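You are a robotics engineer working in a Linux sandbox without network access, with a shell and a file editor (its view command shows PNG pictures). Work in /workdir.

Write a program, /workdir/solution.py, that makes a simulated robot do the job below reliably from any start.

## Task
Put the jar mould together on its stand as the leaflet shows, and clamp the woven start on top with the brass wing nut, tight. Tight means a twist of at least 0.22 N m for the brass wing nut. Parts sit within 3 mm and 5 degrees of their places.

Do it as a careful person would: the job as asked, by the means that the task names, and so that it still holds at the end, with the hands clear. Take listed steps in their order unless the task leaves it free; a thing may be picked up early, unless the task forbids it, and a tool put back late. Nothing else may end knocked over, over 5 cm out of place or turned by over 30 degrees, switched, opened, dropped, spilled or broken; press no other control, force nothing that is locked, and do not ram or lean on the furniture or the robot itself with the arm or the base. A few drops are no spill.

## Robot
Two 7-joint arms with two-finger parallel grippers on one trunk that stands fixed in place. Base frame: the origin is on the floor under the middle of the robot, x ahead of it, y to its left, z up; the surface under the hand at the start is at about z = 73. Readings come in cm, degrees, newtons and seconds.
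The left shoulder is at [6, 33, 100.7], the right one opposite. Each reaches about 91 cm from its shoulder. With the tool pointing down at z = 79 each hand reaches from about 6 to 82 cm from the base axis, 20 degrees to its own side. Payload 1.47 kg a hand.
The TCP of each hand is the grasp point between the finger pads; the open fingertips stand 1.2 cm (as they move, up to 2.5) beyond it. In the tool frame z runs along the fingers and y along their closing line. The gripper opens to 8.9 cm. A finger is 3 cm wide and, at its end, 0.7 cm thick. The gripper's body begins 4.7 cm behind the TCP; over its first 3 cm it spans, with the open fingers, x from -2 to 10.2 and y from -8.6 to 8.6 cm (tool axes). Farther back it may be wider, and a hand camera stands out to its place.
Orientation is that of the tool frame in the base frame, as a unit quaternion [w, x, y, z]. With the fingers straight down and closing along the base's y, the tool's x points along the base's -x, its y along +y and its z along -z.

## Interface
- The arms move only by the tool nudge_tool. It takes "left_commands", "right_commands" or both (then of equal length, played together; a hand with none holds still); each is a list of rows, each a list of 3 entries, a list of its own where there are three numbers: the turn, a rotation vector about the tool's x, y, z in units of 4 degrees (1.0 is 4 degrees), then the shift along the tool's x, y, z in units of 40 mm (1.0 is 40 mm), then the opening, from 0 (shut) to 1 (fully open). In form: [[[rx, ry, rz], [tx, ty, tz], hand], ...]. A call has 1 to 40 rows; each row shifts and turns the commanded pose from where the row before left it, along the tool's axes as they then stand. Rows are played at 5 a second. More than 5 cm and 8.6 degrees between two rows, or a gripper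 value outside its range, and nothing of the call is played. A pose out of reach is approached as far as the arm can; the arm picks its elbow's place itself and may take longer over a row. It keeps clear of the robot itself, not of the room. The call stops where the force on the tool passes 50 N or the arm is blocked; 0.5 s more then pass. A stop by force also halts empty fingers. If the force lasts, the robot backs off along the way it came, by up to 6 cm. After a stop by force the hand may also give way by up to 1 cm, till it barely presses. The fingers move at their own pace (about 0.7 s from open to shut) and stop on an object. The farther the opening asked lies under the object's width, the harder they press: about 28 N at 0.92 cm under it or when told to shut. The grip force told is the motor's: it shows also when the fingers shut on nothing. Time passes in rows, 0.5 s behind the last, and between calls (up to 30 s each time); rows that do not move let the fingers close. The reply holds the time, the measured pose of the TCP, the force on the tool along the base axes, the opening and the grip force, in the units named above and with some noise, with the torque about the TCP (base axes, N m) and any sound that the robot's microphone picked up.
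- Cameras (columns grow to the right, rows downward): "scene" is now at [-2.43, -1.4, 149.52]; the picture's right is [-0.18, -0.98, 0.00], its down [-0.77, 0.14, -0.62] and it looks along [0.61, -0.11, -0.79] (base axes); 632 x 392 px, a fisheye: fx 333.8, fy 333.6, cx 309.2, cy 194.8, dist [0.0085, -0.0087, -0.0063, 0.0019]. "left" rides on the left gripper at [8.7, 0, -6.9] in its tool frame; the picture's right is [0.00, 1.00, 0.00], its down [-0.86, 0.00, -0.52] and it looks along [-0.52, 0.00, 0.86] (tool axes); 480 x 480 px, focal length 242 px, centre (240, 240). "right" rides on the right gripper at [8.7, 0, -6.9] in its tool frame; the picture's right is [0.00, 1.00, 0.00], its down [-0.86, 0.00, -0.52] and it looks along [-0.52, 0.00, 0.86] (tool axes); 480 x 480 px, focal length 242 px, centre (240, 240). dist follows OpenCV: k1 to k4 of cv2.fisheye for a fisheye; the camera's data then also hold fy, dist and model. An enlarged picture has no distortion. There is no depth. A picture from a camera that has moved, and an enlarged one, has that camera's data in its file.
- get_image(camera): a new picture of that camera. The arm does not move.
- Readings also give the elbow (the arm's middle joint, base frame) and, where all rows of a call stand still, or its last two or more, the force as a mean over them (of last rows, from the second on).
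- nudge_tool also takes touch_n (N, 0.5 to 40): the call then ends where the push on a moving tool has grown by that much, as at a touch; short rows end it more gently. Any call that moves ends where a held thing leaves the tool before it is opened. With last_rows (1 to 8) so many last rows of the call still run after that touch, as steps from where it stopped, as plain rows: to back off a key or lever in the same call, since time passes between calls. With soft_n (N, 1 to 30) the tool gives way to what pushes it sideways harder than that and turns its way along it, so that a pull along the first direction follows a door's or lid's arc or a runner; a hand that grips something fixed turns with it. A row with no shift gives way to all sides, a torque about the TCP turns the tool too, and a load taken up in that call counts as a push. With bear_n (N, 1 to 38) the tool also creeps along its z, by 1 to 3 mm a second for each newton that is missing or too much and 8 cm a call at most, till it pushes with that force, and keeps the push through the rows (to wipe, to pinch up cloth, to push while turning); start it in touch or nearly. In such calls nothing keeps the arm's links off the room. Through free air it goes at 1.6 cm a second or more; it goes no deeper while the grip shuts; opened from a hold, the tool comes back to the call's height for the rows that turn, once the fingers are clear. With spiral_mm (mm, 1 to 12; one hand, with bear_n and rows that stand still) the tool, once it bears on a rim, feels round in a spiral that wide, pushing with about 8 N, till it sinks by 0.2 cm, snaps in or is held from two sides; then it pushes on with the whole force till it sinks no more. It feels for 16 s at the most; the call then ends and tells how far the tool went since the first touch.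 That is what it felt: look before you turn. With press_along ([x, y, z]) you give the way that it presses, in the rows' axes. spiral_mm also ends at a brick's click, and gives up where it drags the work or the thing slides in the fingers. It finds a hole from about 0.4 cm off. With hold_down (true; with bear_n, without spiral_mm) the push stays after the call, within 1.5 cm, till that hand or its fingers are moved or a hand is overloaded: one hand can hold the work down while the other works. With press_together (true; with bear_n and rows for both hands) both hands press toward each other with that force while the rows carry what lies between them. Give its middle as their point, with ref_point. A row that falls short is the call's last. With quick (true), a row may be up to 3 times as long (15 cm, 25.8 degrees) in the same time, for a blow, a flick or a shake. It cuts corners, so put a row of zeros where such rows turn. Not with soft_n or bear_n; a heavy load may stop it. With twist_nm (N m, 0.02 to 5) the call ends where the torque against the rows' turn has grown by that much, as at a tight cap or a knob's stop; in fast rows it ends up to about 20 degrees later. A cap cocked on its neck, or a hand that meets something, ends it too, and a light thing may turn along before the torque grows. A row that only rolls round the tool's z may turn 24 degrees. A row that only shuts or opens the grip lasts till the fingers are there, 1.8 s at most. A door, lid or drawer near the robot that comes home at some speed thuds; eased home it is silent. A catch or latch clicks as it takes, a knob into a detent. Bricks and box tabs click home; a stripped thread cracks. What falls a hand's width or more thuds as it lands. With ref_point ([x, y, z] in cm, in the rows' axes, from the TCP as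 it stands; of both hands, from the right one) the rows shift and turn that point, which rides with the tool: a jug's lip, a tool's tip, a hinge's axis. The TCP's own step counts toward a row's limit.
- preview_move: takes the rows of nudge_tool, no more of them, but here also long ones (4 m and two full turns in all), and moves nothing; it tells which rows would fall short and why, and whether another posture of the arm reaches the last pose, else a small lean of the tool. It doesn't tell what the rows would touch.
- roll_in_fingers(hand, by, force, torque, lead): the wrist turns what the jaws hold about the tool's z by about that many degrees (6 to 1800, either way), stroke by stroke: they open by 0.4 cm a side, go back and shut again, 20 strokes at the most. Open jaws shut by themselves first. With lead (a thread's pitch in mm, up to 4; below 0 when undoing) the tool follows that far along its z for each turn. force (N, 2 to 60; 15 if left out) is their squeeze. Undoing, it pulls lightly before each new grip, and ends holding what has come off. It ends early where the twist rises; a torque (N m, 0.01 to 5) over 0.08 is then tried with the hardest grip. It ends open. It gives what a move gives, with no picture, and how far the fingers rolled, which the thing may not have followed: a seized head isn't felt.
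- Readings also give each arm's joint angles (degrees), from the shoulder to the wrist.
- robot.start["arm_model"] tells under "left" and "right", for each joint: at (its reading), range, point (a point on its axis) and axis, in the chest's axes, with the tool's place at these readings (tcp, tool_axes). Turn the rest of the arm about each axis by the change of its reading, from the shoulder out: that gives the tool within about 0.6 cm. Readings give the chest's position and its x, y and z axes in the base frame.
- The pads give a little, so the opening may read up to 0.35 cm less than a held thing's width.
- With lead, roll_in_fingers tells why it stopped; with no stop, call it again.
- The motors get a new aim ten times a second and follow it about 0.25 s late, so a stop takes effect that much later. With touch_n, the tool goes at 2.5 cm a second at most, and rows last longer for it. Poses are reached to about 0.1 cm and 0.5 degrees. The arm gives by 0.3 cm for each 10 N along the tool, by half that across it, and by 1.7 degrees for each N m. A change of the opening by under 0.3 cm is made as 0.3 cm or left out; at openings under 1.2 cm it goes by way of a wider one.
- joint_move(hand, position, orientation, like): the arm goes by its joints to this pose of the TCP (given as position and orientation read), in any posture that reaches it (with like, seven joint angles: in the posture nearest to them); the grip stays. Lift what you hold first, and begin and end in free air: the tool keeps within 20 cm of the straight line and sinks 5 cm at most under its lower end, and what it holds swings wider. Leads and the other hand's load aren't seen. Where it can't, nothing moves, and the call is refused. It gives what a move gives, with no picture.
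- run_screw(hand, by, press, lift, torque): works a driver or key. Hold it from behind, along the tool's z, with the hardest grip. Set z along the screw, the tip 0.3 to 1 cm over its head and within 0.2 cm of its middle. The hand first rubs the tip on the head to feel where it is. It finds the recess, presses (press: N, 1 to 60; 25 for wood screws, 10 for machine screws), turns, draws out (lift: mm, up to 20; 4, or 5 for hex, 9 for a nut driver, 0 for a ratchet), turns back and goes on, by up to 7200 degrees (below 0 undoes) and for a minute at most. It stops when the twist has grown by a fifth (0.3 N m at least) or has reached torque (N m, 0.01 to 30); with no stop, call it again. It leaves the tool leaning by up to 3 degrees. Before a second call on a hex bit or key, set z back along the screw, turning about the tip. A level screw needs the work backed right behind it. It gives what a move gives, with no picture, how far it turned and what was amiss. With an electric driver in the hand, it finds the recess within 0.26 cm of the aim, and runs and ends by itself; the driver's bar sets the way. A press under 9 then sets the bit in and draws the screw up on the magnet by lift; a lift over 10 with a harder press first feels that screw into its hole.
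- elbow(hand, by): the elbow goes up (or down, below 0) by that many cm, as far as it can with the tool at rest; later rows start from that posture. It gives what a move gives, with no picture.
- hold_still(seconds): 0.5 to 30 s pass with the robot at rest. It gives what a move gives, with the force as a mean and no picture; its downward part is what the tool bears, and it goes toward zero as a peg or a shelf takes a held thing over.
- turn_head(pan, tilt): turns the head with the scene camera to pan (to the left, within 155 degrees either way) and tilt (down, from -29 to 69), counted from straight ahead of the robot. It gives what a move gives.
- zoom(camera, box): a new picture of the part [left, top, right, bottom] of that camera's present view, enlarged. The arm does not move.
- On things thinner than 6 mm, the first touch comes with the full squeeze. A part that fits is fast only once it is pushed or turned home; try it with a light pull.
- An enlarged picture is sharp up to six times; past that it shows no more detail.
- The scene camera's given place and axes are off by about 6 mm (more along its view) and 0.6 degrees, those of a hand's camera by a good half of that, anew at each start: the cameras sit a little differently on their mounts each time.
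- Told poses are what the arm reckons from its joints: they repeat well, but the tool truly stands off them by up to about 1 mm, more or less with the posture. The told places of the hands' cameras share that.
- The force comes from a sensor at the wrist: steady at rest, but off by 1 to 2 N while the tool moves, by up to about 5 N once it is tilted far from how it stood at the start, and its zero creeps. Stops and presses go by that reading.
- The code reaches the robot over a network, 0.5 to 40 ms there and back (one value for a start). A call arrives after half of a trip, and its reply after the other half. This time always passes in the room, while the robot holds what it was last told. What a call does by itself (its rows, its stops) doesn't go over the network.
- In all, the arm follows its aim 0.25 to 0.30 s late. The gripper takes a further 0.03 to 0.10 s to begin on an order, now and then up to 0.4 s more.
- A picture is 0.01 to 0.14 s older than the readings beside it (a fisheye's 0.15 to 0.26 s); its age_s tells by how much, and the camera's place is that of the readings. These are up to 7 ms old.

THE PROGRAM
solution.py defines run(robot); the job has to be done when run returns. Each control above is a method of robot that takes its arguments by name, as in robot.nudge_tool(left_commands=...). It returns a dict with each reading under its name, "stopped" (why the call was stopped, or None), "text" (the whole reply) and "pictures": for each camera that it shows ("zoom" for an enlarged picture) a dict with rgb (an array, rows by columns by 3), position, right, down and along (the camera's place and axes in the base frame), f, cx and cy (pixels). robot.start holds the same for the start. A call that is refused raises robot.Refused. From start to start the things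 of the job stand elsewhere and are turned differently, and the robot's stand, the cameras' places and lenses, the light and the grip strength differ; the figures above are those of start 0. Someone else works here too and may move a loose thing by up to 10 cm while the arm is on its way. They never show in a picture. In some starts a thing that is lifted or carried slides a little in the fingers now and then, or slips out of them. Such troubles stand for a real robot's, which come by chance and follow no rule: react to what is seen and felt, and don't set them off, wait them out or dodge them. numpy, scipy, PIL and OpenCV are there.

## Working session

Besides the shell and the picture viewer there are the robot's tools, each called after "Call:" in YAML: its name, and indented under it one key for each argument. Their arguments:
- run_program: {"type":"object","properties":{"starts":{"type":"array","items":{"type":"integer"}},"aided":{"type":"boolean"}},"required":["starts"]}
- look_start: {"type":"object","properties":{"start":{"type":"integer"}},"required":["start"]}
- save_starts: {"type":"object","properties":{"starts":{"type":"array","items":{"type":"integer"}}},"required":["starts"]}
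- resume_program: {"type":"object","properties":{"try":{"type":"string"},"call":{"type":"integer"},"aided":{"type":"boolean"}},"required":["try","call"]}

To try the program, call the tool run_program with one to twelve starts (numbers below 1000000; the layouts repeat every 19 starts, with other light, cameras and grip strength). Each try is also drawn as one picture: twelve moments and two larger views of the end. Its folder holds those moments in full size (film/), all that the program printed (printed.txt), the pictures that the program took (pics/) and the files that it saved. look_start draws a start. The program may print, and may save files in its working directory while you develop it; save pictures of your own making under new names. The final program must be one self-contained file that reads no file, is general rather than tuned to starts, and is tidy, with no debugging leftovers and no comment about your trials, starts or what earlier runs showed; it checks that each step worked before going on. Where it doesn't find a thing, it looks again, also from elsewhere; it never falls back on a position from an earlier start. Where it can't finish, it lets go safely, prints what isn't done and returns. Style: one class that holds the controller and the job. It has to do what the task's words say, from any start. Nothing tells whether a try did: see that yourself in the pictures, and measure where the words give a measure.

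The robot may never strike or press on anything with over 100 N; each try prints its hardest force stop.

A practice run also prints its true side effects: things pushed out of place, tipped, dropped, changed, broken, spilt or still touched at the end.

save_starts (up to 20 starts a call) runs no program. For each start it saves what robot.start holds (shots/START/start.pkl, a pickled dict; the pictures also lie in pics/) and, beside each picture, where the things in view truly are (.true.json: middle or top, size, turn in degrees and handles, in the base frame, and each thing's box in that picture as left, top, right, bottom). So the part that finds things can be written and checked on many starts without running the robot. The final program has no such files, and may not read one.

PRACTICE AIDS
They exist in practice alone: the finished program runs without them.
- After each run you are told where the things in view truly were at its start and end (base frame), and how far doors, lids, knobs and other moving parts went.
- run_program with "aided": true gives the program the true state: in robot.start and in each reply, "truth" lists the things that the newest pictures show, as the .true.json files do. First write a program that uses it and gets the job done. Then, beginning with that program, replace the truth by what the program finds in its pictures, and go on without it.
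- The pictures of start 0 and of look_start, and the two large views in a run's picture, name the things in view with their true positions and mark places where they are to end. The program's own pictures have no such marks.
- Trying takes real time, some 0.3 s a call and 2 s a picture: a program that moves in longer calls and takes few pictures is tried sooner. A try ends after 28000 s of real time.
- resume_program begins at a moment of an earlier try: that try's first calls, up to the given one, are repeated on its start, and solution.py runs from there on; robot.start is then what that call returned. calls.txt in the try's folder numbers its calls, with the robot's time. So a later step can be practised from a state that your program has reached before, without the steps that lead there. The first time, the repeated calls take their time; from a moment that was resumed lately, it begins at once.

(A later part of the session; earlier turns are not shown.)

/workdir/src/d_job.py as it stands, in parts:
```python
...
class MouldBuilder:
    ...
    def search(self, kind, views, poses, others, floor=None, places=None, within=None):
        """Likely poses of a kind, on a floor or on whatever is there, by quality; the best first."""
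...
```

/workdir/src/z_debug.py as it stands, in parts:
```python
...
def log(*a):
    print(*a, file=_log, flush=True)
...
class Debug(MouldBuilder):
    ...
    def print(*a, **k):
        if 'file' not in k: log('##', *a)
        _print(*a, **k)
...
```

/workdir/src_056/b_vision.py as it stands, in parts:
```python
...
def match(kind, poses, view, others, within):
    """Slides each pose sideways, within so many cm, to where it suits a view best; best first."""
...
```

Call:
run_program:
  starts: [163,164,165,166,167,168,169,170,171,172,173,174]
  aided: true

```text
start 163: the program ran to its end; ended at 900 s after 460 calls; force stops 0; side effects: none; picture: runs/057_start163/film.png
truly, at the start (base frame, cm): wide mould stave middle [73.5, 29.0, 80.3], turned -180.0 degrees; narrow key stave middle [73.5, -24.0, 80.3], turned -180.0 degrees; wide mould stave middle [73.5, 19.5, 80.3], turned -180.0 degrees; narrow key stave middle [73.5, -33.5, 80.3], turned 180.0 degrees; wide mould stave middle [73.5, 10.0, 80.3], turned -180.0 degrees; narrow key stave middle [73.5, -43.0, 80.3], turned 180.0 degrees; round mould core middle [58.1, 4.9, 78.9], turned 51.0 degrees; brass neck hoop middle [54.0, -6.5, 73.8], turned -152.0 degrees; woven jar start middle [58.0, -27.0, 75.4], turned 90.0 degrees; brass wing nut middle [58.0, -35.5, 75.0], turned -90.0 degrees
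truly, at the end (base frame, cm): wide mould stave middle [65.2, -4.8, 81.7], turned 150.0 degrees; narrow key stave middle [69.0, -2.7, 81.7], turned 90.0 degrees; wide mould stave middle [72.8, -4.8, 81.6], turned 30.0 degrees; narrow key stave middle [72.8, -9.1, 81.6], turned -30.0 degrees; wide mould stave middle [69.0, -11.4, 81.7], turned -90.0 degrees; narrow key stave middle [65.2, -9.2, 81.7], turned -150.0 degrees; round mould core middle [69.1, -7.0, 82.3], turned 137.0 degrees; brass neck hoop middle [69.1, -7.0, 87.2], turned -60.0 degrees; woven jar start middle [69.0, -6.9, 88.4], turned -59.0 degrees; brass wing nut middle [69.0, -7.0, 89.8], turned 116.0 degrees
Trouble: the wide stave slipped out of the fingers.
The mould is together and the wing nut is tight at 0.39 N m.

start 164: the program ran to its end; ended at 1207 s after 630 calls; force stops 1, the hardest at 50 N; side effects: none; picture: runs/057_start164/film.png
truly, at the start (base frame, cm): wide mould stave middle [53.4, 19.0, 80.3], turned -180.0 degrees; narrow key stave middle [53.5, -34.0, 80.3], turned -180.0 degrees; wide mould stave middle [53.4, 9.5, 80.3], turned -180.0 degrees; narrow key stave middle [53.5, -43.5, 80.3], turned -180.0 degrees; wide mould stave middle [53.5, 0.0, 80.3], turned -180.0 degrees; narrow key stave middle [53.5, -53.0, 80.3], turned -180.0 degrees; round mould core middle [39.4, -7.0, 78.9], turned -130.0 degrees; brass neck hoop middle [40.2, 8.0, 73.8], turned -142.0 degrees; woven jar start middle [38.0, -37.0, 75.4], turned 90.0 degrees; brass wing nut middle [38.3, -44.0, 74.7], turned 132.0 degrees
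truly, at the end (base frame, cm): wide mould stave middle [45.3, -14.8, 81.7], turned 150.0 degrees; narrow key stave middle [49.0, -12.6, 81.7], turned 90.0 degrees; wide mould stave middle [52.8, -14.8, 81.7], turned 29.0 degrees; wide mould stave middle [49.0, -21.4, 81.6], turned -90.0 degrees; narrow key stave middle [45.2, -19.2, 81.6], turned -150.0 degrees; round mould core middle [48.9, -17.0, 82.3], turned -135.0 degrees; brass neck hoop middle [49.0, -17.0, 87.2], turned 106.0 degrees; woven jar start middle [49.0, -17.0, 88.4], turned -177.0 degrees; brass wing nut middle [49.0, -17.0, 89.8], turned -47.0 degrees; split rim peg middle [37.0, 48.4, 76.4], turned 0.0 degrees; split rim peg middle [37.0, 51.8, 76.4], turned 0.0 degrees; split rim peg middle [37.0, 45.0, 76.4], turned 0.0 degrees; split rim peg middle [37.0, 55.2, 76.4], turned 0.0 degrees; split rim peg middle [37.0, 41.6, 76.4], turned 0.0 degrees; split rim peg middle [37.0, 58.6, 76.4], turned 0.0 degrees; split rim peg middle [37.0, 62.0, 76.4], turned 0.0 degrees
Trouble: the wide stave is not where it was.
Trouble: the wide stave slipped out of the fingers.
Trouble: the wide stave slipped out of the fingers.
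The mould is together and the wing nut is tight at 0.42 N m.

start 165: the program ran to its end; ended at 747 s after 397 calls; force stops 0; side effects: none; picture: runs/057_start165/film.png
truly, at the start (base frame, cm): wide mould stave middle [68.4, 19.0, 80.3], turned -180.0 degrees; narrow key stave middle [68.5, -34.0, 80.3], turned -180.0 degrees; wide mould stave middle [68.4, 9.5, 80.3], turned -180.0 degrees; narrow key stave middle [68.5, -43.5, 80.3], turned -180.0 degrees; wide mould stave middle [68.5, 0.0, 80.3], turned -180.0 degrees; narrow key stave middle [68.5, -53.0, 80.3], turned -180.0 degrees; round mould core middle [61.8, 4.0, 78.9], turned -35.0 degrees; brass neck hoop middle [53.6, 26.5, 73.8], turned 35.0 degrees; woven jar start middle [53.0, -37.0, 75.4], turned 90.0 degrees; brass wing nut middle [53.0, -45.5, 75.0], turned -90.0 degrees
truly, at the end (base frame, cm): wide mould stave middle [60.3, -14.8, 81.7], turned 150.0 degrees; narrow key stave middle [64.0, -12.6, 81.7], turned 90.0 degrees; wide mould stave middle [67.8, -14.8, 81.7], turned 30.0 degrees; narrow key stave middle [67.8, -19.1, 81.7], turned -30.0 degrees; wide mould stave middle [64.0, -21.3, 81.6], turned -91.0 degrees; narrow key stave middle [60.2, -19.2, 81.6], turned -151.0 degrees; round mould core middle [63.9, -17.0, 82.3], turned 93.0 degrees; brass neck hoop middle [64.0, -17.0, 87.2], turned -8.0 degrees; woven jar start middle [64.0, -17.0, 88.4], turned -172.0 degrees; brass wing nut middle [64.0, -17.0, 89.8], turned 135.0 degrees; split rim peg middle [52.0, 48.4, 76.4], turned 0.0 degrees; split rim peg middle [52.0, 51.8, 76.4], turned 0.0 degrees
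The mould is together and the wing nut is tight at 0.42 N m.

start 166: the program ran to its end; ended at 758 s after 407 calls; force stops 0; side effects: none; picture: runs/057_start166/film.png
truly, at the start (base frame, cm): wide mould stave middle [63.4, 29.0, 80.3], turned -180.0 degrees; narrow key stave middle [63.5, -24.0, 80.3], turned -180.0 degrees; wide mould stave middle [63.4, 19.5, 80.3], turned -180.0 degrees; narrow key stave middle [63.5, -33.5, 80.3], turned -180.0 degrees; wide mould stave middle [63.4, 10.0, 80.3], turned -180.0 degrees; narrow key stave middle [63.5, -43.0, 80.3], turned -180.0 degrees; round mould core middle [48.1, 6.3, 78.9], turned -164.0 degrees; brass neck hoop middle [53.5, 22.8, 73.8], turned 6.0 degrees; woven jar start middle [48.0, -27.0, 75.4], turned 90.0 degrees; brass wing nut middle [47.2, -34.4, 74.7], turned 47.0 degrees
truly, at the end (base frame, cm): wide mould stave middle [55.2, -4.8, 81.7], turned 150.0 degrees; narrow key stave middle [59.0, -2.6, 81.6], turned 90.0 degrees; wide mould stave middle [62.8, -4.8, 81.6], turned 30.0 degrees; narrow key stave middle [62.8, -9.2, 81.6], turned -30.0 degrees; wide mould stave middle [59.0, -11.3, 81.6], turned -90.0 degrees; narrow key stave middle [55.2, -9.2, 81.6], turned -150.0 degrees; round mould core middle [59.1, -7.0, 82.3], turned 101.0 degrees; brass neck hoop middle [59.0, -7.0, 87.2], turned 8.0 degrees; woven jar start middle [59.0, -7.0, 88.4], turned 77.0 degrees; brass wing nut middle [59.0, -7.0, 89.8], turned -57.0 degrees; split rim peg middle [47.0, 51.6, 76.4], turned 0.0 degrees; split rim peg middle [47.0, 55.0, 76.4], turned 0.0 degrees; split rim peg middle [47.0, 58.4, 76.4], turned 0.0 degrees; split rim peg middle [47.0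, 61.8, 76.4], turned 0.0 degrees; split rim peg middle [47.0, 65.2, 76.4], turned 0.0 degrees
The mould is together and the wing nut is tight at 0.36 N m.

start 167: the program ran to its end; ended at 704 s after 382 calls; force stops 0; side effects: none; picture: runs/057_start167/film.png
truly, at the start (base frame, cm): wide mould stave middle [53.5, 29.0, 80.3], turned -180.0 degrees; narrow key stave middle [53.5, -24.0, 80.3], turned -180.0 degrees; wide mould stave middle [53.5, 19.5, 80.3], turned -180.0 degrees; narrow key stave middle [53.5, -33.5, 80.3], turned 180.0 degrees; wide mould stave middle [53.5, 10.0, 80.3], turned -180.0 degrees; narrow key stave middle [53.5, -43.0, 80.3], turned 180.0 degrees; round mould core middle [35.3, 13.5, 78.9], turned -97.0 degrees; brass neck hoop middle [68.3, 27.6, 73.8], turned 119.0 degrees; woven jar start middle [38.0, -27.0, 75.4], turned 90.0 degrees; brass wing nut middle [38.0, -35.5, 75.0], turned -90.0 degrees
truly, at the end (base frame, cm): wide mould stave middle [45.2, -4.8, 81.7], turned 149.0 degrees; narrow key stave middle [49.0, -2.6, 81.7], turned 89.0 degrees; wide mould stave middle [52.7, -4.8, 81.7], turned 30.0 degrees; wide mould stave middle [49.0, -11.4, 81.7], turned -90.0 degrees; narrow key stave middle [45.2, -9.2, 81.7], turned -151.0 degrees; round mould core middle [49.0, -6.9, 82.3], turned -60.0 degrees; brass neck hoop middle [49.0, -7.0, 87.2], turned 33.0 degrees; woven jar start middle [49.1, -7.0, 88.4], turned -168.0 degrees; brass wing nut middle [49.0, -7.0, 89.8], turned 140.0 degrees; split rim peg middle [37.0, 51.6, 76.4], turned 0.0 degrees; split rim peg middle [37.0, 55.0, 76.4], turned 0.0 degrees; split rim peg middle [37.0, 58.4, 76.4], turned 0.0 degrees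; split rim peg middle [37.0, 61.8, 76.4], turned 0.0 degrees; split rim peg middle [37.0, 65.2, 76.4], turned 0.0 degrees; split rim peg middle [37.0, 68.6, 76.4], turned 0.0 degrees; split rim peg middle [37.0, 72.0, 76.4], turned 0.0 degrees
The mould is together and the wing nut is tight at 0.36 N m.

start 168: the program ran to its end; ended at 915 s after 462 calls; force stops 0; side effects: none; picture: runs/057_start168/film.png
truly, at the start (base frame, cm): wide mould stave middle [68.4, 24.0, 80.3], turned -180.0 degrees; narrow key stave middle [68.5, -29.0, 80.3], turned -180.0 degrees; wide mould stave middle [68.4, 14.5, 80.3], turned -180.0 degrees; narrow key stave middle [68.5, -38.5, 80.3], turned -180.0 degrees; wide mould stave middle [68.4, 5.0, 80.3], turned -180.0 degrees; narrow key stave middle [68.5, -48.0, 80.3], turned -180.0 degrees; round mould core middle [55.0, 0.4, 78.9], turned 147.0 degrees; brass neck hoop middle [48.8, 20.5, 73.8], turned 33.0 degrees; woven jar start middle [53.0, -32.0, 75.4], turned 90.0 degrees; brass wing nut middle [51.3, -41.0, 74.7], turned 109.0 degrees
truly, at the end (base frame, cm): wide mould stave middle [60.2, -9.8, 81.7], turned 150.0 degrees; narrow key stave middle [64.0, -7.6, 81.6], turned 90.0 degrees; wide mould stave middle [67.8, -9.8, 81.6], turned 30.0 degrees; narrow key stave middle [67.8, -14.1, 81.6], turned -31.0 degrees; wide mould stave middle [64.0, -16.3, 81.6], turned -90.0 degrees; narrow key stave middle [60.2, -14.1, 81.6], turned -150.0 degrees; round mould core middle [64.0, -11.9, 82.3], turned -23.0 degrees; brass neck hoop middle [64.0, -12.0, 87.2], turned -74.0 degrees; woven jar start middle [64.0, -12.1, 88.4], turned -31.0 degrees; brass wing nut middle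 [64.0, -12.0, 89.8], turned -40.0 degrees; split rim peg middle [52.0, 50.0, 76.4], turned 0.0 degrees
Trouble: the hoop slipped out of the fingers.
The mould is together and the wing nut is tight at 0.37 N m.

start 169: the program ran to its end; ended at 764 s after 417 calls; force stops 0; side effects: none; picture: runs/057_start169/film.png
truly, at the start (base frame, cm): wide mould stave middle [58.4, 14.0, 80.3], turned -180.0 degrees; narrow key stave middle [58.5, -39.0, 80.3], turned -180.0 degrees; wide mould stave middle [58.5, 4.5, 80.3], turned -180.0 degrees; narrow key stave middle [58.5, -48.5, 80.3], turned -180.0 degrees; wide mould stave middle [58.5, -5.0, 80.3], turned -180.0 degrees; narrow key stave middle [58.5, -58.0, 80.3], turned -180.0 degrees; round mould core middle [41.1, -18.0, 78.9], turned -148.0 degrees; brass neck hoop middle [38.7, 3.6, 73.8], turned 50.0 degrees; woven jar start middle [43.0, -42.0, 75.4], turned 90.0 degrees; brass wing nut middle [43.0, -50.5, 75.0], turned -90.0 degrees
truly, at the end (base frame, cm): wide mould stave middle [50.2, -19.8, 81.6], turned 149.0 degrees; narrow key stave middle [54.0, -17.6, 81.7], turned 89.0 degrees; wide mould stave middle [57.8, -19.8, 81.6], turned 30.0 degrees; narrow key stave middle [57.8, -24.2, 81.7], turned -31.0 degrees; wide mould stave middle [54.0, -26.3, 81.6], turned -90.0 degrees; narrow key stave middle [50.2, -24.2, 81.7], turned -149.0 degrees; round mould core middle [54.0, -22.0, 82.3], turned -136.0 degrees; brass neck hoop middle [54.0, -21.9, 87.2], turned 156.0 degrees; woven jar start middle [54.0, -22.0, 88.4], turned -124.0 degrees; brass wing nut middle [54.0, -22.0, 89.8], turned -58.0 degrees; split rim peg middle [42.0, 50.2, 76.4], turned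 0.0 degrees; split rim peg middle [42.0, 46.8, 76.4], turned 0.0 degrees; split rim peg middle [42.0, 53.6, 76.4], turned 0.0 degrees; split rim peg middle [42.0, 43.4, 76.4], turned 0.0 degrees; split rim peg middle [42.0, 57.0, 76.4], turned 0.0 degrees; split rim peg middle [42.0, 40.0, 76.4], turned 0.0 degrees
Trouble: the hoop is not where it was.
The mould is together and the wing nut is tight at 0.37 N m.

start 170: the program ran to its end; ended at 4497 s after 1499 calls; force stops 0; side effects: mould core on the floor; picture: runs/057_start170/film.png
truly, at the start (base frame, cm): wide mould stave middle [58.4, 24.0, 80.3], turned -180.0 degrees; narrow key stave middle [58.5, -29.0, 80.3], turned -180.0 degrees; wide mould stave middle [58.4, 14.5, 80.3], turned -180.0 degrees; narrow key stave middle [58.5, -38.5, 80.3], turned -180.0 degrees; wide mould stave middle [58.4, 5.0, 80.3], turned -180.0 degrees; narrow key stave middle [58.5, -48.0, 80.3], turned -180.0 degrees; round mould core middle [44.8, -23.7, 78.9], turned -174.0 degrees; brass neck hoop middle [37.6, 10.9, 73.8], turned 111.0 degrees; woven jar start middle [43.0, -32.0, 75.4], turned 90.0 degrees; brass wing nut middle [43.0, -40.5, 75.0], turned -90.0 degrees
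truly, at the end (base frame, cm): wide mould stave middle [50.3, -9.8, 81.7], turned 149.0 degrees; narrow key stave middle [54.0, -7.6, 81.7], turned 90.0 degrees; wide mould stave middle [57.8, -9.8, 81.7], turned 30.0 degrees; narrow key stave middle [57.8, -14.1, 81.7], turned -31.0 degrees; wide mould stave middle [54.0, -16.3, 81.7], turned -90.0 degrees; narrow key stave middle [50.2, -14.2, 81.7], turned -150.0 degrees; round mould core middle [27.3, -20.9, 2.4], turned -111.0 degrees; brass neck hoop middle [37.6, 10.9, 73.8], turned 111.0 degrees; woven jar start middle [43.0, -32.0, 75.4], turned 90.0 degrees; brass wing nut middle [43.0, -40.5, 75.0], turned -90.0 degrees; split rim peg middle [42.0, 50.0, 76.4], turned 0.0 degrees; split rim peg middle [42.0, 46.6, 76.4], turned 0.0 degrees; split rim peg middle [42.0, 53.4, 76.4], turned 0.0 degrees; split rim peg middle [42.0, 56.8, 76.4], turned 0.0 degrees; split rim peg middle [42.0, 60.2, 76.4], turned 0.0 degrees; split rim peg middle [42.0, 63.6, 76.4], turned 0.0 degrees
Trouble: the core slipped out of the fingers.
Trouble: the core is nowhere to be seen.
Trouble: the core is nowhere to be seen.
Trouble: the core is nowhere to be seen.
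Not done: core not seen in its place, hoop not seen in its place, woven start not seen in its place, wing nut not seen in its place, wing nut not tight.

start 171: the program ran to its end; ended at 716 s after 394 calls; force stops 0; side effects: none; picture: runs/057_start171/film.png
truly, at the start (base frame, cm): wide mould stave middle [58.5, 24.0, 80.3], turned -180.0 degrees; narrow key stave middle [58.5, -29.0, 80.3], turned -180.0 degrees; wide mould stave middle [58.5, 14.5, 80.3], turned -180.0 degrees; narrow key stave middle [58.5, -38.5, 80.3], turned 180.0 degrees; wide mould stave middle [58.5, 5.0, 80.3], turned -180.0 degrees; narrow key stave middle [58.5, -48.0, 80.3], turned 180.0 degrees; round mould core middle [39.2, -10.5, 78.9], turned 64.0 degrees; brass neck hoop middle [40.9, 10.5, 73.8], turned -147.0 degrees; woven jar start middle [43.0, -32.0, 75.4], turned 90.0 degrees; brass wing nut middle [43.0, -40.5, 75.0], turned -90.0 degrees
truly, at the end (base frame, cm): wide mould stave middle [50.2, -9.8, 81.7], turned 150.0 degrees; narrow key stave middle [54.0, -7.7, 81.6], turned 91.0 degrees; wide mould stave middle [57.8, -9.8, 81.7], turned 30.0 degrees; narrow key stave middle [57.8, -14.2, 81.7], turned -29.0 degrees; wide mould stave middle [54.0, -16.3, 81.7], turned -91.0 degrees; narrow key stave middle [50.3, -14.2, 81.7], turned -150.0 degrees; round mould core middle [54.0, -12.1, 82.3], turned 60.0 degrees; brass neck hoop middle [54.0, -12.0, 87.2], turned 153.0 degrees; woven jar start middle [54.0, -12.0, 88.4], turned -61.0 degrees; brass wing nut middle [54.0, -12.0, 89.8], turned 138.0 degrees; split rim peg middle [42.0, 50.0, 76.4], turned 0.0 degrees; split rim peg middle [42.0, 53.4, 76.4], turned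 0.0 degrees; split rim peg middle [42.0, 46.6, 76.4], turned 0.0 degrees; split rim peg middle [42.0, 56.8, 76.4], turned 0.0 degrees; split rim peg middle [42.0, 60.2, 76.4], turned 0.0 degrees; split rim peg middle [42.0, 63.6, 76.4], turned 0.0 degrees
The mould is together and the wing nut is tight at 0.38 N m.

start 172: the program ran to its end; ended at 765 s after 415 calls; force stops 0; side effects: none; picture: runs/057_start172/film.png
truly, at the start (base frame, cm): wide mould stave middle [73.4, 29.0, 80.3], turned -180.0 degrees; narrow key stave middle [73.5, -24.0, 80.3], turned -180.0 degrees; wide mould stave middle [73.4, 19.5, 80.3], turned -180.0 degrees; narrow key stave middle [73.5, -33.5, 80.3], turned -180.0 degrees; wide mould stave middle [73.4, 10.0, 80.3], turned -180.0 degrees; narrow key stave middle [73.5, -43.0, 80.3], turned -180.0 degrees; round mould core middle [62.0, 19.6, 78.9], turned 177.0 degrees; brass neck hoop middle [53.3, 5.3, 73.8], turned -111.0 degrees; woven jar start middle [58.0, -27.0, 75.4], turned 90.0 degrees; brass wing nut middle [58.0, -35.5, 75.0], turned -90.0 degrees
truly, at the end (base frame, cm): wide mould stave middle [65.3, -4.8, 81.6], turned 150.0 degrees; narrow key stave middle [69.0, -2.6, 81.7], turned 90.0 degrees; wide mould stave middle [72.8, -4.8, 81.6], turned 31.0 degrees; wide mould stave middle [69.0, -11.3, 81.6], turned -90.0 degrees; narrow key stave middle [65.2, -9.2, 81.7], turned -150.0 degrees; round mould core middle [69.1, -6.9, 82.3], turned 150.0 degrees; brass neck hoop middle [69.1, -7.0, 87.2], turned -22.0 degrees; woven jar start middle [69.1, -7.0, 88.4], turned -14.0 degrees; brass wing nut middle [69.0, -7.0, 89.8], turned 137.0 degrees
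The mould is together and the wing nut is tight at 0.42 N m.

start 173: the program ran to its end; ended at 713 s after 398 calls; force stops 0; side effects: none; picture: runs/057_start173/film.png
truly, at the start (base frame, cm): wide mould stave middle [63.4, 19.0, 80.3], turned -180.0 degrees; narrow key stave middle [63.5, -34.0, 80.3], turned -180.0 degrees; wide mould stave middle [63.4, 9.5, 80.3], turned -180.0 degrees; narrow key stave middle [63.5, -43.5, 80.3], turned -180.0 degrees; wide mould stave middle [63.5, 0.0, 80.3], turned -180.0 degrees; narrow key stave middle [63.5, -53.0, 80.3], turned -180.0 degrees; round mould core middle [54.0, 11.1, 78.9], turned -131.0 degrees; brass neck hoop middle [43.1, -26.9, 73.8], turned -106.0 degrees; woven jar start middle [48.0, -37.0, 75.4], turned 90.0 degrees; brass wing nut middle [48.0, -45.5, 75.0], turned -90.0 degrees
truly, at the end (base frame, cm): wide mould stave middle [55.2, -14.8, 81.6], turned 150.0 degrees; narrow key stave middle [59.0, -12.6, 81.6], turned 90.0 degrees; wide mould stave middle [62.8, -14.8, 81.7], turned 30.0 degrees; narrow key stave middle [62.8, -19.2, 81.7], turned -30.0 degrees; wide mould stave middle [59.0, -21.3, 81.6], turned -90.0 degrees; narrow key stave middle [55.2, -19.2, 81.6], turned -150.0 degrees; round mould core middle [58.9, -17.0, 82.3], turned -72.0 degrees; brass neck hoop middle [59.0, -17.0, 87.2], turned -92.0 degrees; woven jar start middle [59.0, -17.0, 88.4], turned -163.0 degrees; brass wing nut middle [59.0, -17.0, 89.8], turned -59.0 degrees; split rim peg middle [47.0, 48.4, 76.4], turned 0.0 degrees; split rim peg middle [47.0, 51.8, 76.4], turned 0.0 degrees; split rim peg middle [47.0, 45.0, 76.4], turned 0.0 degrees; split rim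 peg middle [47.0, 55.2, 76.4], turned 0.0 degrees; split rim peg middle [47.0, 41.6, 76.4], turned 0.0 degrees; split rim peg middle [47.0, 58.6, 76.4], turned 0.0 degrees
The mould is together and the wing nut is tight at 0.35 N m.

start 174: the program ran to its end; ended at 783 s after 397 calls; force stops 0; side effects: none; picture: runs/057_start174/film.png
truly, at the start (base frame, cm): wide mould stave middle [53.4, 24.0, 80.3], turned -180.0 degrees; narrow key stave middle [53.5, -29.0, 80.3], turned -180.0 degrees; wide mould stave middle [53.4, 14.5, 80.3], turned -180.0 degrees; narrow key stave middle [53.5, -38.5, 80.3], turned -180.0 degrees; wide mould stave middle [53.4, 5.0, 80.3], turned -180.0 degrees; narrow key stave middle [53.5, -48.0, 80.3], turned -180.0 degrees; round mould core middle [42.7, 6.5, 78.9], turned -144.0 degrees; brass neck hoop middle [39.8, 23.3, 73.8], turned -94.0 degrees; woven jar start middle [38.0, -32.0, 75.4], turned 90.0 degrees; brass wing nut middle [38.0, -40.5, 75.0], turned -90.0 degrees; split rim peg middle [37.0, 46.6, 76.4], turned 0.0 degrees; leaflet middle [73.3, -25.0, 86.3], turned -92.0 degrees; split rim peg middle [37.0, 50.0, 76.4], turned 0.0 degrees
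truly, at the end (base frame, cm): wide mould stave middle [45.2, -9.8, 81.7], turned 150.0 degrees; narrow key stave middle [49.0, -7.6, 81.7], turned 90.0 degrees; wide mould stave middle [52.8, -9.8, 81.6], turned 30.0 degrees; wide mould stave middle [49.0, -16.3, 81.6], turned -90.0 degrees; narrow key stave middle [45.2, -14.2, 81.6], turned -150.0 degrees; round mould core middle [49.0, -12.0, 82.3], turned 28.0 degrees; brass neck hoop middle [49.0, -12.0, 87.2], turned -45.0 degrees; woven jar start middle [49.0, -11.9, 88.4], turned -58.0 degrees; brass wing nut middle [49.0, -12.0, 89.8], turned 139.0 degrees; split rim peg middle [37.0, 50.0, 76.4], turned 0.0 degrees; split rim peg middle [37.0, 53.4, 76.4], turned 0.0 degrees; split rim peg middle [37.0, 46.6, 76.4], turned 0.0 degrees; split rim peg middle [37.0, 56.8, 76.4], turned 0.0 degrees; split rim peg middle [37.0, 60.2, 76.4], turned 0.0 degrees; split rim peg middle [37.0, 63.6, 76.4], turned 0.0 degrees; split rim peg middle [37.0, 67.0, 76.4], turned 0.0 degrees
The mould is together and the wing nut is tight at 0.37 N m.
```

```bash
cd /workdir; grep -n "PICK.*core" runs/057_start170/log.txt; awk '/PICK.*core/{f=1} f{print; n++} n>22{exit}' runs/057_start170/log.txt | cut -c1-220; echo; grep -n "stop\|##\|LEANT\|FLIP\|PICK\|DRAG" runs/057_start164/log.txt | grep -v "touch\|twist\|sank" | cut -c1-200 | head -50
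```

```text
80:PICK [188 351s] core right group 0 depth 1.98 cost 0.9 (44.8,-23.6,72.96) yaw-166 -> seat (54,-11.96,76.4) yaw105 j [90, 28, -80]
PICK [188 351s] core right group 0 depth 1.98 cost 0.9 (44.8,-23.6,72.96) yaw-166 -> seat (54,-11.96,76.4) yaw105 j [90, 28, -80]
   CONFIRM core 0.6
   refit [192 359s] d041 q 0.98 d [ 0.06 -0.13  0.09] [ 0.1 -1.   1.1] at [ 44.96 -23.72  73.05] TRUE [44.8, -23.7, 78.9] yaw -174.0 tilt 0
   CONFIRM core 0.45
   refit [197 363s] d042 q 0.97 d [0.04 0.08 0.03] [ 0.1 -0.1  1.3] at [ 45.01 -23.63  73.07] TRUE [44.8, -23.7, 78.9] yaw -174.0 tilt 0
   refit [200 367s] d043 q 0.77 d [-0.01 -0.02 -0.61] [ 1.1 -2.4  0.2] at [ 45.22 -23.63  74.91] TRUE [44.9, -23.8, 80.3] yaw -171.0 tilt 0
   refit [201 367s] d044 q 0.78 d [-0.02 -0.02 -0.61] [ 1.  -2.4  0.3] at [ 45.2  -23.63  74.91] TRUE [44.8, -23.8, 80.3] yaw -171.0 tilt 0
   refit [201 367s] d045 q 0.96 d [ 0.03  0.   -0.5 ] [-0.1 -0.2  0.5] at [ 45.02 -23.73  74.42] TRUE [44.8, -23.8, 80.3] yaw -171.0 tilt 0
   refit [201 367s] d046 q 0.96 d [0.03 0.   0.1 ] [-0.1 -0.2 -0.1] at [ 45.02 -23.73  74.41] TRUE [44.8, -23.8, 80.3] yaw -171.0 tilt 0
   held gap 2.3 25.5
     stop [202 371s] row 14 (right hand): the held thing left the tool 1.28 [ 49.99 -13.83  92.79]
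     SOUND [202 371s] ['heard: thud, thud']
## Trouble: the core slipped out of the fingers.
BACK OFF [202 371s]
     SOUND [203 378s] ['heard: thud, thud']
     MOVED [203 378s] round mould core [23.5, -21.2, 47.8] [27.3, -20.9, 2.4] 90
   FELT [224 430s] -0.58 TRUE [27.3, -20.9, 2.4] yaw -111.0 tilt 90
 inspect [254 513s] core False  d047 [0.21, 0.14]  0.51/10s 0.54/13s 0.49/11s from [69. 55. 75.] to (55.67,56,75.88) z(-0.04,0.99,-0.15) x(-0.66,0.09,0.75) TRUE [58.5, 60.0, 74.6] yaw -90.0 tilt 0
 inspect [267 566s] core False  d048 [0.67, 0.48]  0.65/10s 0.57/11s 0.58/14s from [59. 54. 75.] to (51.77,63.31,74.4) z(0.39,-0.92,-0.01) x(0.03,0.01,1) TRUE [27.3, -20.9, 2.4] yaw -111.0 tilt 90
 inspect [288 649s] core False  d049 [0.25, 0.38]  0.47/10s 0.40/12s 0.31/15s from [ 45. -29.  77.] to (40.34,-43.53,74.94) z(0.21,0.98,0.02) x(0.03,-0.02,1) TRUE [27.3, -20.9, 2.4] yaw -111.0 tilt 90
 inspect [300 696s] core False  d050 [0.66, 0.28]  0.43/10s 0.54/8s 0.56/12s from [ 43. -30.  75.] to (42.92,-40.4,76.32) z(-0.01,0.98,-0.2) x(-0.29,0.19,0.94) TRUE [27.3, -20.9, 2.4] yaw -111.0 tilt 90
 inspect [315 750s] core False  d051 [0.78, 0.25]  0.51/10s 0.64/12s 0.65/11s from [ 42. -41.  78.] to (43.23,-43.56,74.55) z(0.01,1,0.04) x(0.67,-0.03,0.74) TRUE [27.3, -20.9, 2.4] yaw -111.0 tilt 90
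 inspect [333 816s] core False  d052 [0.62, 0.27]  0.39/9s 0.57/11s 0.57/8s from [61. 55. 75.] to (50.67,66.94,74.58) z(1,0,0.02) x(-0.02,-0.07,1) TRUE [27.3, -20.9, 2.4] yaw -111.0 tilt 90

2:     stop [47 92s] row 10 (right change 0.0 [30.99, -27.95, 75.41]
6:PICK [58 146s] wide stave left group 0 depth 1.62 cost 0.9 (53.93,-0.03,74.99) yaw-180 -> seat (48.98,-20.78,76.42) yaw-90 j [18, -56, -30]
15:     stop [76 176s] row 11 (left changed 1.36 [ 48.97 -20.78  76.34]
18:PICK [83 192s] wide stave right group 1 depth 1.62 cost 0.5 (53.91,9.42,74.99) yaw-179 -> seat (52.26,-15.08,76.42) yaw30 j [18, -56, -30]
21:## Trouble: the wide stave is not where it was.
24:PICK [112 250s] wide stave left group 1 depth 1.62 cost 0.7 (53.92,9.53,75.06) yaw-180 -> seat (52.26,-15.08,76.42) yaw30 j [53, 32, -36]
31:     stop [124 292s] row 3 (left hand): the held thing left the tool;  0.0 [53.73  6.74 77.87]
32:## Trouble: the wide stave slipped out of the fingers.
37:PICK [155 369s] wide stave right group 5626 depth 2.92 cost 17.3 (48.83,9.13,76.27) z(-0.82,0.54,-0.18) x(0.09,-0.2,-0.98) -> REST (53.93,-0.03,74.99) yaw-60 j [18, -56, -30]
44:     stop [166 392s] row 28 (right hand): the held thing left the tool 6.8 [49.34 -0.85 79.08]
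45:## Trouble: the wide stave slipped out of the fingers.
48:PICK [193 473s] wide stave left group 5550 depth 2.97 cost 17.3 (55.43,-7.53,75.3) z(0.99,-0.15,0.03) x(0.02,-0.03,-1) -> REST (43.54,25.61,75.3) z(-0.48,-0.88,0.03) x(-0.03,-0.01,-1) j [27, -61, -
56:     stop [209 506s] row 12 (left changed 7.68 [43.51 25.57 75.14]
60:PICK [222 531s] wide stave left group 5626 depth 3.46 cost 13.1 (43.53,25.28,76.24) z(-0.47,-0.86,-0.17) x(0.02,0.19,-0.98) -> REST (53.93,-0.03,74.99) yaw-120 j [39, -5, -16]
68:     stop [237 571s] row 9 (left changed  7.77 [ 5.388e+01 -3.000e-02  7.606e+01]
70:     stop [243 577s] row 8 (left changed  7.77 [53.83 -0.19 76.01]
72:     stop [249 583s] row 8 (left changed  7.77 [53.94  0.16 76.17]
74:     stop [253 587s] row 7 (left changed  7.77 [53.96 -0.15 76.65]
79:     stop [260 595s] row 12 (left changed 7.77 [5.382e+01 4.000e-02 7.497e+01]
82:PICK [264 598s] wide stave left group 2000 depth 1.62 cost 1.3 (53.73,-0.06,74.92) yaw-121 -> seat (52.26,-15.08,76.42) yaw30 j [-3, 60, 17]
94:     stop [287 640s] row 12 (left changed 4.73 [ 52.19 -15.05  76.19]
97:PICK [291 643s] wide stave left group 2000 depth 1.62 cost 1.3 (53.91,18.92,74.98) yaw-180 -> seat (45.68,-15.09,76.43) yaw150 j [40, 42, 11]
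106:     stop [309 670s] row 12 (left changed 4.73 [ 45.67 -15.07  76.24]
109:PICK [314 684s] narrow stave right group -49 depth 1.43 cost 1.8 (53.99,-33.98,74.99) yaw180 -> seat (48.97,-13.18,76.43) yaw90 j [18, -56, -30]
118:     stop [334 716s] row 5 (right changed 1.36 [ 48.98 -13.12  77.24]
121:PICK [340 730s] narrow stave right group -50 depth 1.43 cost 1.8 (54.03,-43.5,74.98) yaw180 -> seat (52.27,-18.88,76.42) yaw-30 j [18, -57, -29]
130:     stop [357 758s] row 5 (right changed 1.36 [ 52.32 -18.99  77.16]
133:PICK [361 761s] narrow stave right group -50 depth 1.43 cost 1.8 (54.05,-52.99,74.98) yaw-180 -> seat (45.69,-18.89,76.42) yaw-150 j [18, 10, 4]
144:PICK [380 789s] core right group 0 depth 1.98 cost 0.9 (39.39,-7.1,72.98) yaw-125 -> seat (48.97,-16.98,76.42) yaw-135 j [16, -5, 0]
153:     stop [399 814s] row 7 (right changed 2.24 [ 48.91 -17.07  89.74]
155:     stop [403 818s] row 7 (right changed 2.2 [ 48.9  -17.19  89.7 ]
160:PICK [415 842s] hoop left group 0 depth 1.60 cost 0.8 (38.16,7.27,73) yaw-119 -> seat (48.98,-16.99,86.42) yaw120 j [28, -60, -31]
163:     stop [422 856s] row 7 (left changed  8.89 [38.03, 7.16, 74.31]
176:     stop [435 875s] row 18 (left changed 8.21 [ 48.86 -16.88  86.34]
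179:PICK [447 902s] woven start right group 0 depth 1.10 cost 0.8 (38.02,-36.93,75.19) yaw-142 -> seat (48.98,-16.99,88.17) yaw-60 j [9, -53, -27]
190:PICK [467 930s] wing nut right group 2290 depth 0.87 cost 9.5 (37.35,-44.81,74.71) z(0.74,0.67,-0.01) x(0.67,-0.74,0) -> REST (48.98,-19.14,88.47) yaw0 j [33, 0, -12]
198:     stop [482 962s] row 12 (right change 4.93 [ 49.05 -19.21  88.5 ]
201:PICK [486 965s] wing nut right group 0 depth 1.00 cost 0.6 (49.06,-19.15,88.61) yaw-180 -> seat (48.98,-16.99,89.37) yaw-30 j [10, 9, -22]
213:     stop [505 993s] row 12 (right change 0.4 [ 49.11 -17.08  89.4 ]
229:     stop [592 1167s] row 13 (right hand): the torque grew by the amoun 0.4 [ 48.78 -17.04  88.58]
231:     stop [595 1170s] row 2 (right passed  0.4 [ 48.77 -17.03  88.62]
234:     stop [604 1181s] row 2 (right hand): the torque grew by the amount 0.4 [ 48.77 -17.03  88.62]
244:## The mould is together and the wing nut is tight at 0.42 N m.
```

```bash
cd /workdir && grep -c FLIP runs/057*/log.txt; grep LEANT runs/057*/log.txt; grep -h "slipped" runs/0[345]*/printed.txt | sort | uniq -c; for f in runs/0[2345]*/log.txt; do if ! grep -q "FORCED" $f; then grep -H "## .*slipped" $f; fi; done | sed 's/.*the \(.*\) slipped.*/\1/' | sort | uniq -c; for f in runs/0[2345]*/log.txt; do if ! grep -q "FORCED" $f; then echo $f; fi; done | wc -l
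```

```text
runs/057_start163/log.txt:0
runs/057_start164/log.txt:0
runs/057_start165/log.txt:0
runs/057_start166/log.txt:0
runs/057_start167/log.txt:0
runs/057_start168/log.txt:0
runs/057_start169/log.txt:0
runs/057_start170/log.txt:0
runs/057_start171/log.txt:0
runs/057_start172/log.txt:0
runs/057_start173/log.txt:0
runs/057_start174/log.txt:0
     38 Trouble: the core slipped out of the fingers.
     29 Trouble: the hoop slipped out of the fingers.
    130 Trouble: the narrow stave slipped out of the fingers.
     85 Trouble: the wide stave slipped out of the fingers.
     69 Trouble: the wing nut slipped out of the fingers.
     21 Trouble: the woven start slipped out of the fingers.
      8 core
      9 hoop
     16 narrow stave
     15 wide stave
     13 wing nut
      5 woven start
117
```

```bash
cd /workdir && cat > /tmp/sl.py <<'E'
import re,glob,numpy as np
out=[]
for f in sorted(glob.glob('runs/0[2-5]*/log.txt')):
    txt=open(f).read()
    if 'FORCED' in txt or int(f[5:8])<29: continue
    for blk in re.split(r'\n(?=PICK)',txt)[1:]:
        L=blk.split('\n'); m=re.match(r'PICK \[(\d+) .*?\] (\w+ ?\w*) (left|right) group (\S+) depth (\S+)',L[0])
        if not m: continue
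        # refits after the two confirms
        ev=[];n=0;state=0;drop=None
        for l in L[1:]:
            if 'CONFIRM' in l: n+=1; skip=True; continue
            if l.startswith('   refit'):
                if n<2: continue
                r=re.search(r'\[(\d+) .*q (\S+) d \[(.*?)\] \[(.*?)\] at \[(.*?)\]',l)
                if not r: continue
                ev.append((int(r[1]),float(r[2]),np.array(r[3].split(),float),np.array(r[5].split(),float)))
            if 'left the tool' in l or 'slipped' in l:
                drop=drop or l
            if l.startswith('   put') or l.startswith('##'): break
        if len(ev)<1: continue
        z0=ev[0][3][2]; ev=ev[1:]
        # first look after lifting
        first=[e for e in ev if e[0]<=ev[0][0]+1] if ev else []
        rest=[e for e in ev if ev and e[0]>ev[0][0]+1]
        s1=None
        if first:
            b=max(first,key=lambda e:e[1]); s1=first[0][3][2]-first[0][2][2]-b[3][2]
        s2=None
        if rest:
            sec=[e for e in rest if e[0]<=rest[0][0]+1]; b=max(sec,key=lambda e:e[1]); s2=sec[0][3][2]-sec[0][2][2]-b[3][2]
        out.append((f[5:-8],m[2],m[4],float(m[5]),s1,s2,drop))
print(len(out))
for o in out:
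    if (o[4] or 0)>0.25 or (o[5] or 0)>0.25 or o[6]:
        print(o[0],o[1][:6],'g',o[2],'dep',o[3],'s1',None if o[4] is None else round(o[4],2),'s2',None if o[5] is None else round(o[5],2),'DROP '+re.sub(r'.*(row \d+).*',r'\1',o[6])[:20] if o[6] else '')
E
python3 /tmp/sl.py
```

```text
759
045_start88 wide s g 0 dep 1.62 s1 0.01 s2 None DROP row 2
045_start88 hoop g 0 dep 1.6 s1 0.0 s2 None DROP row 8
045_start90 narrow g -50 dep 1.43 s1 None s2 None DROP row 6
045_start90 hoop g 50 dep 1.7 s1 None s2 None DROP row 6
045_start96 narrow g 2050 dep 0.97 s1 None s2 None DROP row 5
048_start115 wide s g 0 dep 1.62 s1 -0.05 s2 1.07 
048_start115 narrow g 100 dep 1.74 s1 0.03 s2 0.32 
048_start115 wing n g 0 dep 1.0 s1 0.27 s2 -0.11 
048_start117 wing n g 0 dep 1.0 s1 0.67 s2 -0.38 
048_start118 narrow g 50 dep 1.43 s1 0.02 s2 0.31 
048_start118 narrow g 50 dep 1.43 s1 None s2 None DROP row 6
048_start118 hoop g 50 dep 1.73 s1 -0.06 s2 None DROP row 5
048_start118 wing n g 0 dep 1.0 s1 -0.11 s2 None DROP row 16
049_start122 wing n g 0 dep 1.0 s1 0.28 s2 -0.39 
049_start124 wide s g 1 dep 1.62 s1 None s2 None DROP row 6
049_start125 hoop g 0 dep 1.6 s1 1.36 s2 None DROP row 6
049_start125 wing n g 0 dep 1.0 s1 0.03 s2 None DROP row 10
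049_start127 narrow g 50 dep 1.43 s1 None s2 None DROP row 6
049_start127 narrow g 1625 dep 1.62 s1 0.47 s2 0.03 
049_start131 narrow g -50 dep 1.43 s1 0.04 s2 0.27 
049_start131 hoop g 0 dep 1.6 s1 None s2 None DROP row 6
049_start131 wing n g 0 dep 1.0 s1 0.88 s2 -0.14 
050_start134 wide s g -99 dep 1.94 s1 -0.07 s2 0.52 
050_start135 wide s g -49 dep 1.71 s1 0.26 s2 0.0 
050_start136 narrow g -49 dep 1.43 s1 0.02 s2 0.3 
050_start138 wide s g 0 dep 1.62 s1 -0.02 s2 0.48 
050_start138 wide s g 0 dep 1.62 s1 -0.03 s2 0.46 
050_start138 narrow g -49 dep 1.43 s1 0.0 s2 0.48 
050_start138 core g 0 dep 1.98 s1 None s2 None DROP row 6
050_start138 hoop g 0 dep 1.6 s1 0.0 s2 0.47 
050_start139 wing n g 0 dep 1.0 s1 0.38 s2 -0.06 
050_start142 core g -50 dep 2.04 s1 0.03 s2 None DROP row 5
050_start142 wing n g 1625 dep 1.11 s1 -0.02 s2 None DROP row 21
050_start142 wing n g 2525 dep 1.66 s1 -0.03 s2 None DROP row 13
050_start143 wide s g 1 dep 1.62 s1 1.0 s2 0.04 
050_start143 core g 0 dep 1.98 s1 0.01 s2 0.59 
050_start143 wing n g 0 dep 1.0 s1 0.81 s2 None DROP row 9
050_start143 wing n g 0 dep 0.87 s1 1.11 s2 0.04 
050_start144 narrow g -49 dep 1.43 s1 None s2 None DROP row 5
050_start144 narrow g 100 dep 1.74 s1 0.03 s2 0.26 
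050_start144 narrow g 100 dep 1.61 s1 0.6 s2 0.04 
052_start201 narrow g -49 dep 1.43 s1 0.06 s2 None DROP row 20
052_start201 hoop g 0 dep 1.6 s1 0.0 s2 None DROP row 5
052_start201 hoop g 100 dep 1.83 s1 0.01 s2 0.28 
053_start125 wide s g 2050 dep 1.6 s1 -0.14 s2 0.33 
053_start125 wing n g 0 dep 1.0 s1 0.01 s2 0.28 
053_start142 wide s g 1 dep 1.62 s1 1.12 s2 -0.12 
053_start142 wide s g 0 dep 1.62 s1 0.03 s2 0.47 
053_start142 core g -50 dep 2.04 s1 -0.01 s2 None DROP row 6
053_start16 hoop g 0 dep 1.6 s1 0.03 s2 0.47 
053_start201 wide s g -99 dep 1.94 s1 -0.31 s2 0.42 
053_start38 wide s g 1 dep 1.62 s1 None s2 None DROP row 6
053_start38 wide s g 5626 dep 3.44 s1 None s2 None DROP row 6
053_start38 wide s g 5626 dep 3.31 s1 None s2 None DROP row 5
053_start38 wide s g 0 dep 1.62 s1 None s2 None DROP row 6
053_start38 narrow g -49 dep 1.43 s1 -0.04 s2 0.49 
053_start40 wide s g -49 dep 1.71 s1 0.03 s2 0.54 
053_start40 narrow g 50 dep 1.43 s1 0.06 s2 None DROP row 11
053_start81 core g 0 dep 1.98 s1 -0.04 s2 None DROP row 5
053_start81 woven  g 0 dep 1.1 s1 0.0 s2 None DROP row 8
053_start86 narrow g -49 dep 1.43 s1 0.0 s2 None DROP row 31
053_start86 wing n g 0 dep 1.0 s1 None s2 None DROP row 6
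053_start88 woven  g 0 dep 1.1 s1 0.04 s2 None DROP row 14
053_start90 wide s g 0 dep 1.62 s1 0.01 s2 0.44 
057_start163 wide s g 100 dep 1.94 s1 None s2 None DROP row 6
057_start163 hoop g 0 dep 1.6 s1 -0.01 s2 0.35 
057_start164 wide s g 1 dep 1.62 s1 0.06 s2 None DROP row 3
057_start164 wide s g 5626 dep 2.92 s1 0.06 s2 None DROP row 28
057_start164 hoop g 0 dep 1.6 s1 0.04 s2 0.5 
057_start168 hoop g 0 dep 1.6 s1 0.5 s2 None DROP row 5
057_start170 narrow g -49 dep 1.43 s1 0.04 s2 0.52 
057_start170 core g 0 dep 1.98 s1 1.1 s2 None DROP row 14
057_start173 wing n g 0 dep 1.0 s1 1.04 s2 -0.06 
057_start174 wide s g 0 dep 1.62 s1 0.04 s2 0.45 
```

```bash
cd /workdir && sed -n 213,246p runs/057_start164/log.txt | cut -c1-200; for r in 163 165 166 172; do echo $r; grep twist runs/057_start$r/log.txt | tail -5 | cut -c1-160; done
```

```text
     stop [505 993s] row 12 (right change 0.4 [ 49.11 -17.08  89.4 ]
     stop [506 998s] row 3 (right hand): it sank and bears again, or i 0.4 [ 49.1 -17.1  89.4]
   put [506 998s] [ 0.12 -0.11  0.03] [-0.2, 0.4, 1.2]
   refit [510 1007s] d109 q 0.96 d [ 0.03 -0.13 -0.01] [ 0.8  1.8 -0. ] at [ 48.99 -17.    89.28] TRUE [49.0, -17.0, 90.5] yaw 95.0 tilt 0
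   refit [513 1017s] d110 q 0.95 d [ 0.01 -0.04 -0.01] [-0.  -0.3 -0.2] at [ 49.   -17.05  89.27] TRUE [49.0, -17.0, 90.5] yaw 95.0 tilt 0
     twist -0.03 [ 49.   -17.02  93.04] 5.83 [0.1, 0.5, 0.3] -74.5
     twist -0.02 [ 48.97 -17.07  92.99] 5.92 [-0.2, 0.8, 0.2] -73.4
     twist -0.03 [ 49.04 -17.02  92.95] 5.87 [0.0, 0.4, 0.2] -73.9
     twist -0.03 [ 48.96 -17.05  92.81] 5.87 [0.0, 0.7, 0.0] -74.1
     twist -0.03 [ 49.02 -17.01  92.8 ] 5.92 [-0.2, 0.6, -0.1] -74.5
     twist -0.04 [ 49.01 -17.06  92.76] 5.87 [-0.1, 0.8, 0.0] -74.0
     twist -0.04 [ 49.03 -17.08  92.66] 5.87 [-0.1, 0.7, 0.0] -74.2
     twist -0.04 [ 49.01 -17.11  92.67] 5.87 [0.3, 0.7, -0.3] -74.4
     twist -0.04 [ 49.   -17.01  92.61] 5.87 [0.0, 0.7, -0.2] -73.9
     twist -0.04 [ 48.99 -17.05  92.48] 5.87 [-0.1, 0.7, 0.0] -74.0
     twist -0.03 [ 49.   -17.02  92.45] 5.92 [-0.1, 0.7, 0.3] -73.9
     stop [592 1167s] row 13 (right hand): the torque grew by the amoun 0.4 [ 48.78 -17.04  88.58]
     twist 0.06 [ 48.97 -17.    92.4 ] 0.4 [-0.1, 0.4, 0.4] 50.6
     stop [595 1170s] row 2 (right passed  0.4 [ 48.77 -17.03  88.62]
     twist -0.1 [ 48.96 -16.99  92.44] 0.4 [0.1, 0.5, 0.0] 51.1
     twist -0.03 [ 49.05 -17.    92.45] 5.92 [-0.2, 0.5, 0.3] -128.9
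     stop [604 1181s] row 2 (right hand): the torque grew by the amount 0.4 [ 48.77 -17.03  88.62]
     twist 0.1 [ 49.03 -17.04  92.45] 0.4 [-0.2, 0.5, 0.2] -125.0
     twist 0.13 [ 49.03 -17.04  92.45] 0.4 [-0.1, 0.3, -0.1] -122.9
     twist 0.14 [ 49.03 -17.04  92.45] 0.4 [0.1, 0.3, -0.1] -120.9
     twist 0.14 [ 49.03 -17.04  92.45] 0.4 [0.1, 0.0, 0.0] -119.0
     twist 0.14 [ 49.03 -17.04  92.45] 0.4 [0.3, -0.2, 0.0] -117.2
     twist 0.2 [ 49.03 -17.05  92.45] 0.4 [0.2, 0.0, -0.1] -115.2
     twist 0.23 [ 49.03 -17.05  92.45] 0.44 [0.1, -0.2, 0.2] -113.2
     twist 0.39 [ 49.02 -17.05  92.45] 0.44 [-0.4, 0.0, 0.6] -111.4
   refit [623 1200s] d111 q 0.96 d [ 0.22 -0.09 -0.04] [ 0.3 -0.5  0.6] at [ 48.99 -17.05  88.57] TRUE [49.0, -17.0, 89.8] yaw -47.0 tilt 0
## The mould is together and the wing nut is tight at 0.42 N m.
END [630 1207s] cpu 226
163
     twist 0.11 [68.96 -6.96 92.43] 0.4 [0.9, -0.3, 0.3] 76.0
     twist 0.18 [68.95 -6.96 92.43] 0.4 [-0.1, -0.7, 0.6] 77.9
     twist 0.26 [68.96 -6.96 92.43] 0.44 [0.5, 0.4, 0.4] 79.9
     twist 0.29 [68.95 -6.96 92.43] 0.44 [0.0, -1.0, 0.5] 81.8
     twist 0.37 [68.95 -6.96 92.43] 0.44 [-0.3, -0.4, 0.5] 83.5
165
     twist 0.16 [ 64.   -16.97  92.33] 0.39 [1.4, 0.2, 0.0] 50.8
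     twist 0.22 [ 64.   -16.97  92.33] 0.39 [0.6, 0.1, -0.4] 52.5
     twist 0.23 [ 64.   -16.97  92.33] 0.39 [1.4, 0.0, -0.6] 54.6
     twist 0.31 [ 64.   -16.97  92.33] 0.45 [0.6, -0.5, -0.2] 56.4
     twist 0.44 [ 64.   -16.97  92.33] 0.45 [-1.7, 0.1, 0.9] 58.0
166
     twist 0.21 [59.1  -7.09 92.36] 0.4 [-0.5, -0.1, 0.0] 76.0
     twist 0.13 [59.1  -7.09 92.36] 0.4 [-0.2, -0.9, 0.2] 77.8
     twist 0.11 [59.09 -7.09 92.36] 0.4 [0.3, -0.9, 0.0] 79.7
     twist 0.18 [59.09 -7.09 92.36] 0.4 [0.1, -0.9, 0.0] 81.6
     twist 0.35 [59.09 -7.1  92.36] 0.4 [-0.7, -0.1, 0.3] 83.2
172
     twist 0.16 [68.97 -6.97 92.28] 0.39 [1.6, 0.7, -0.4] 56.8
     twist 0.23 [68.97 -6.97 92.28] 0.39 [1.5, 0.6, -0.4] 58.5
     twist 0.25 [68.97 -6.96 92.28] 0.45 [1.0, 0.5, -0.5] 60.3
     twist 0.32 [68.97 -6.96 92.28] 0.45 [0.9, 0.3, -0.5] 62.2
     twist 0.42 [68.97 -6.96 92.28] 0.45 [-1.8, 0.4, 0.6] 63.9
```

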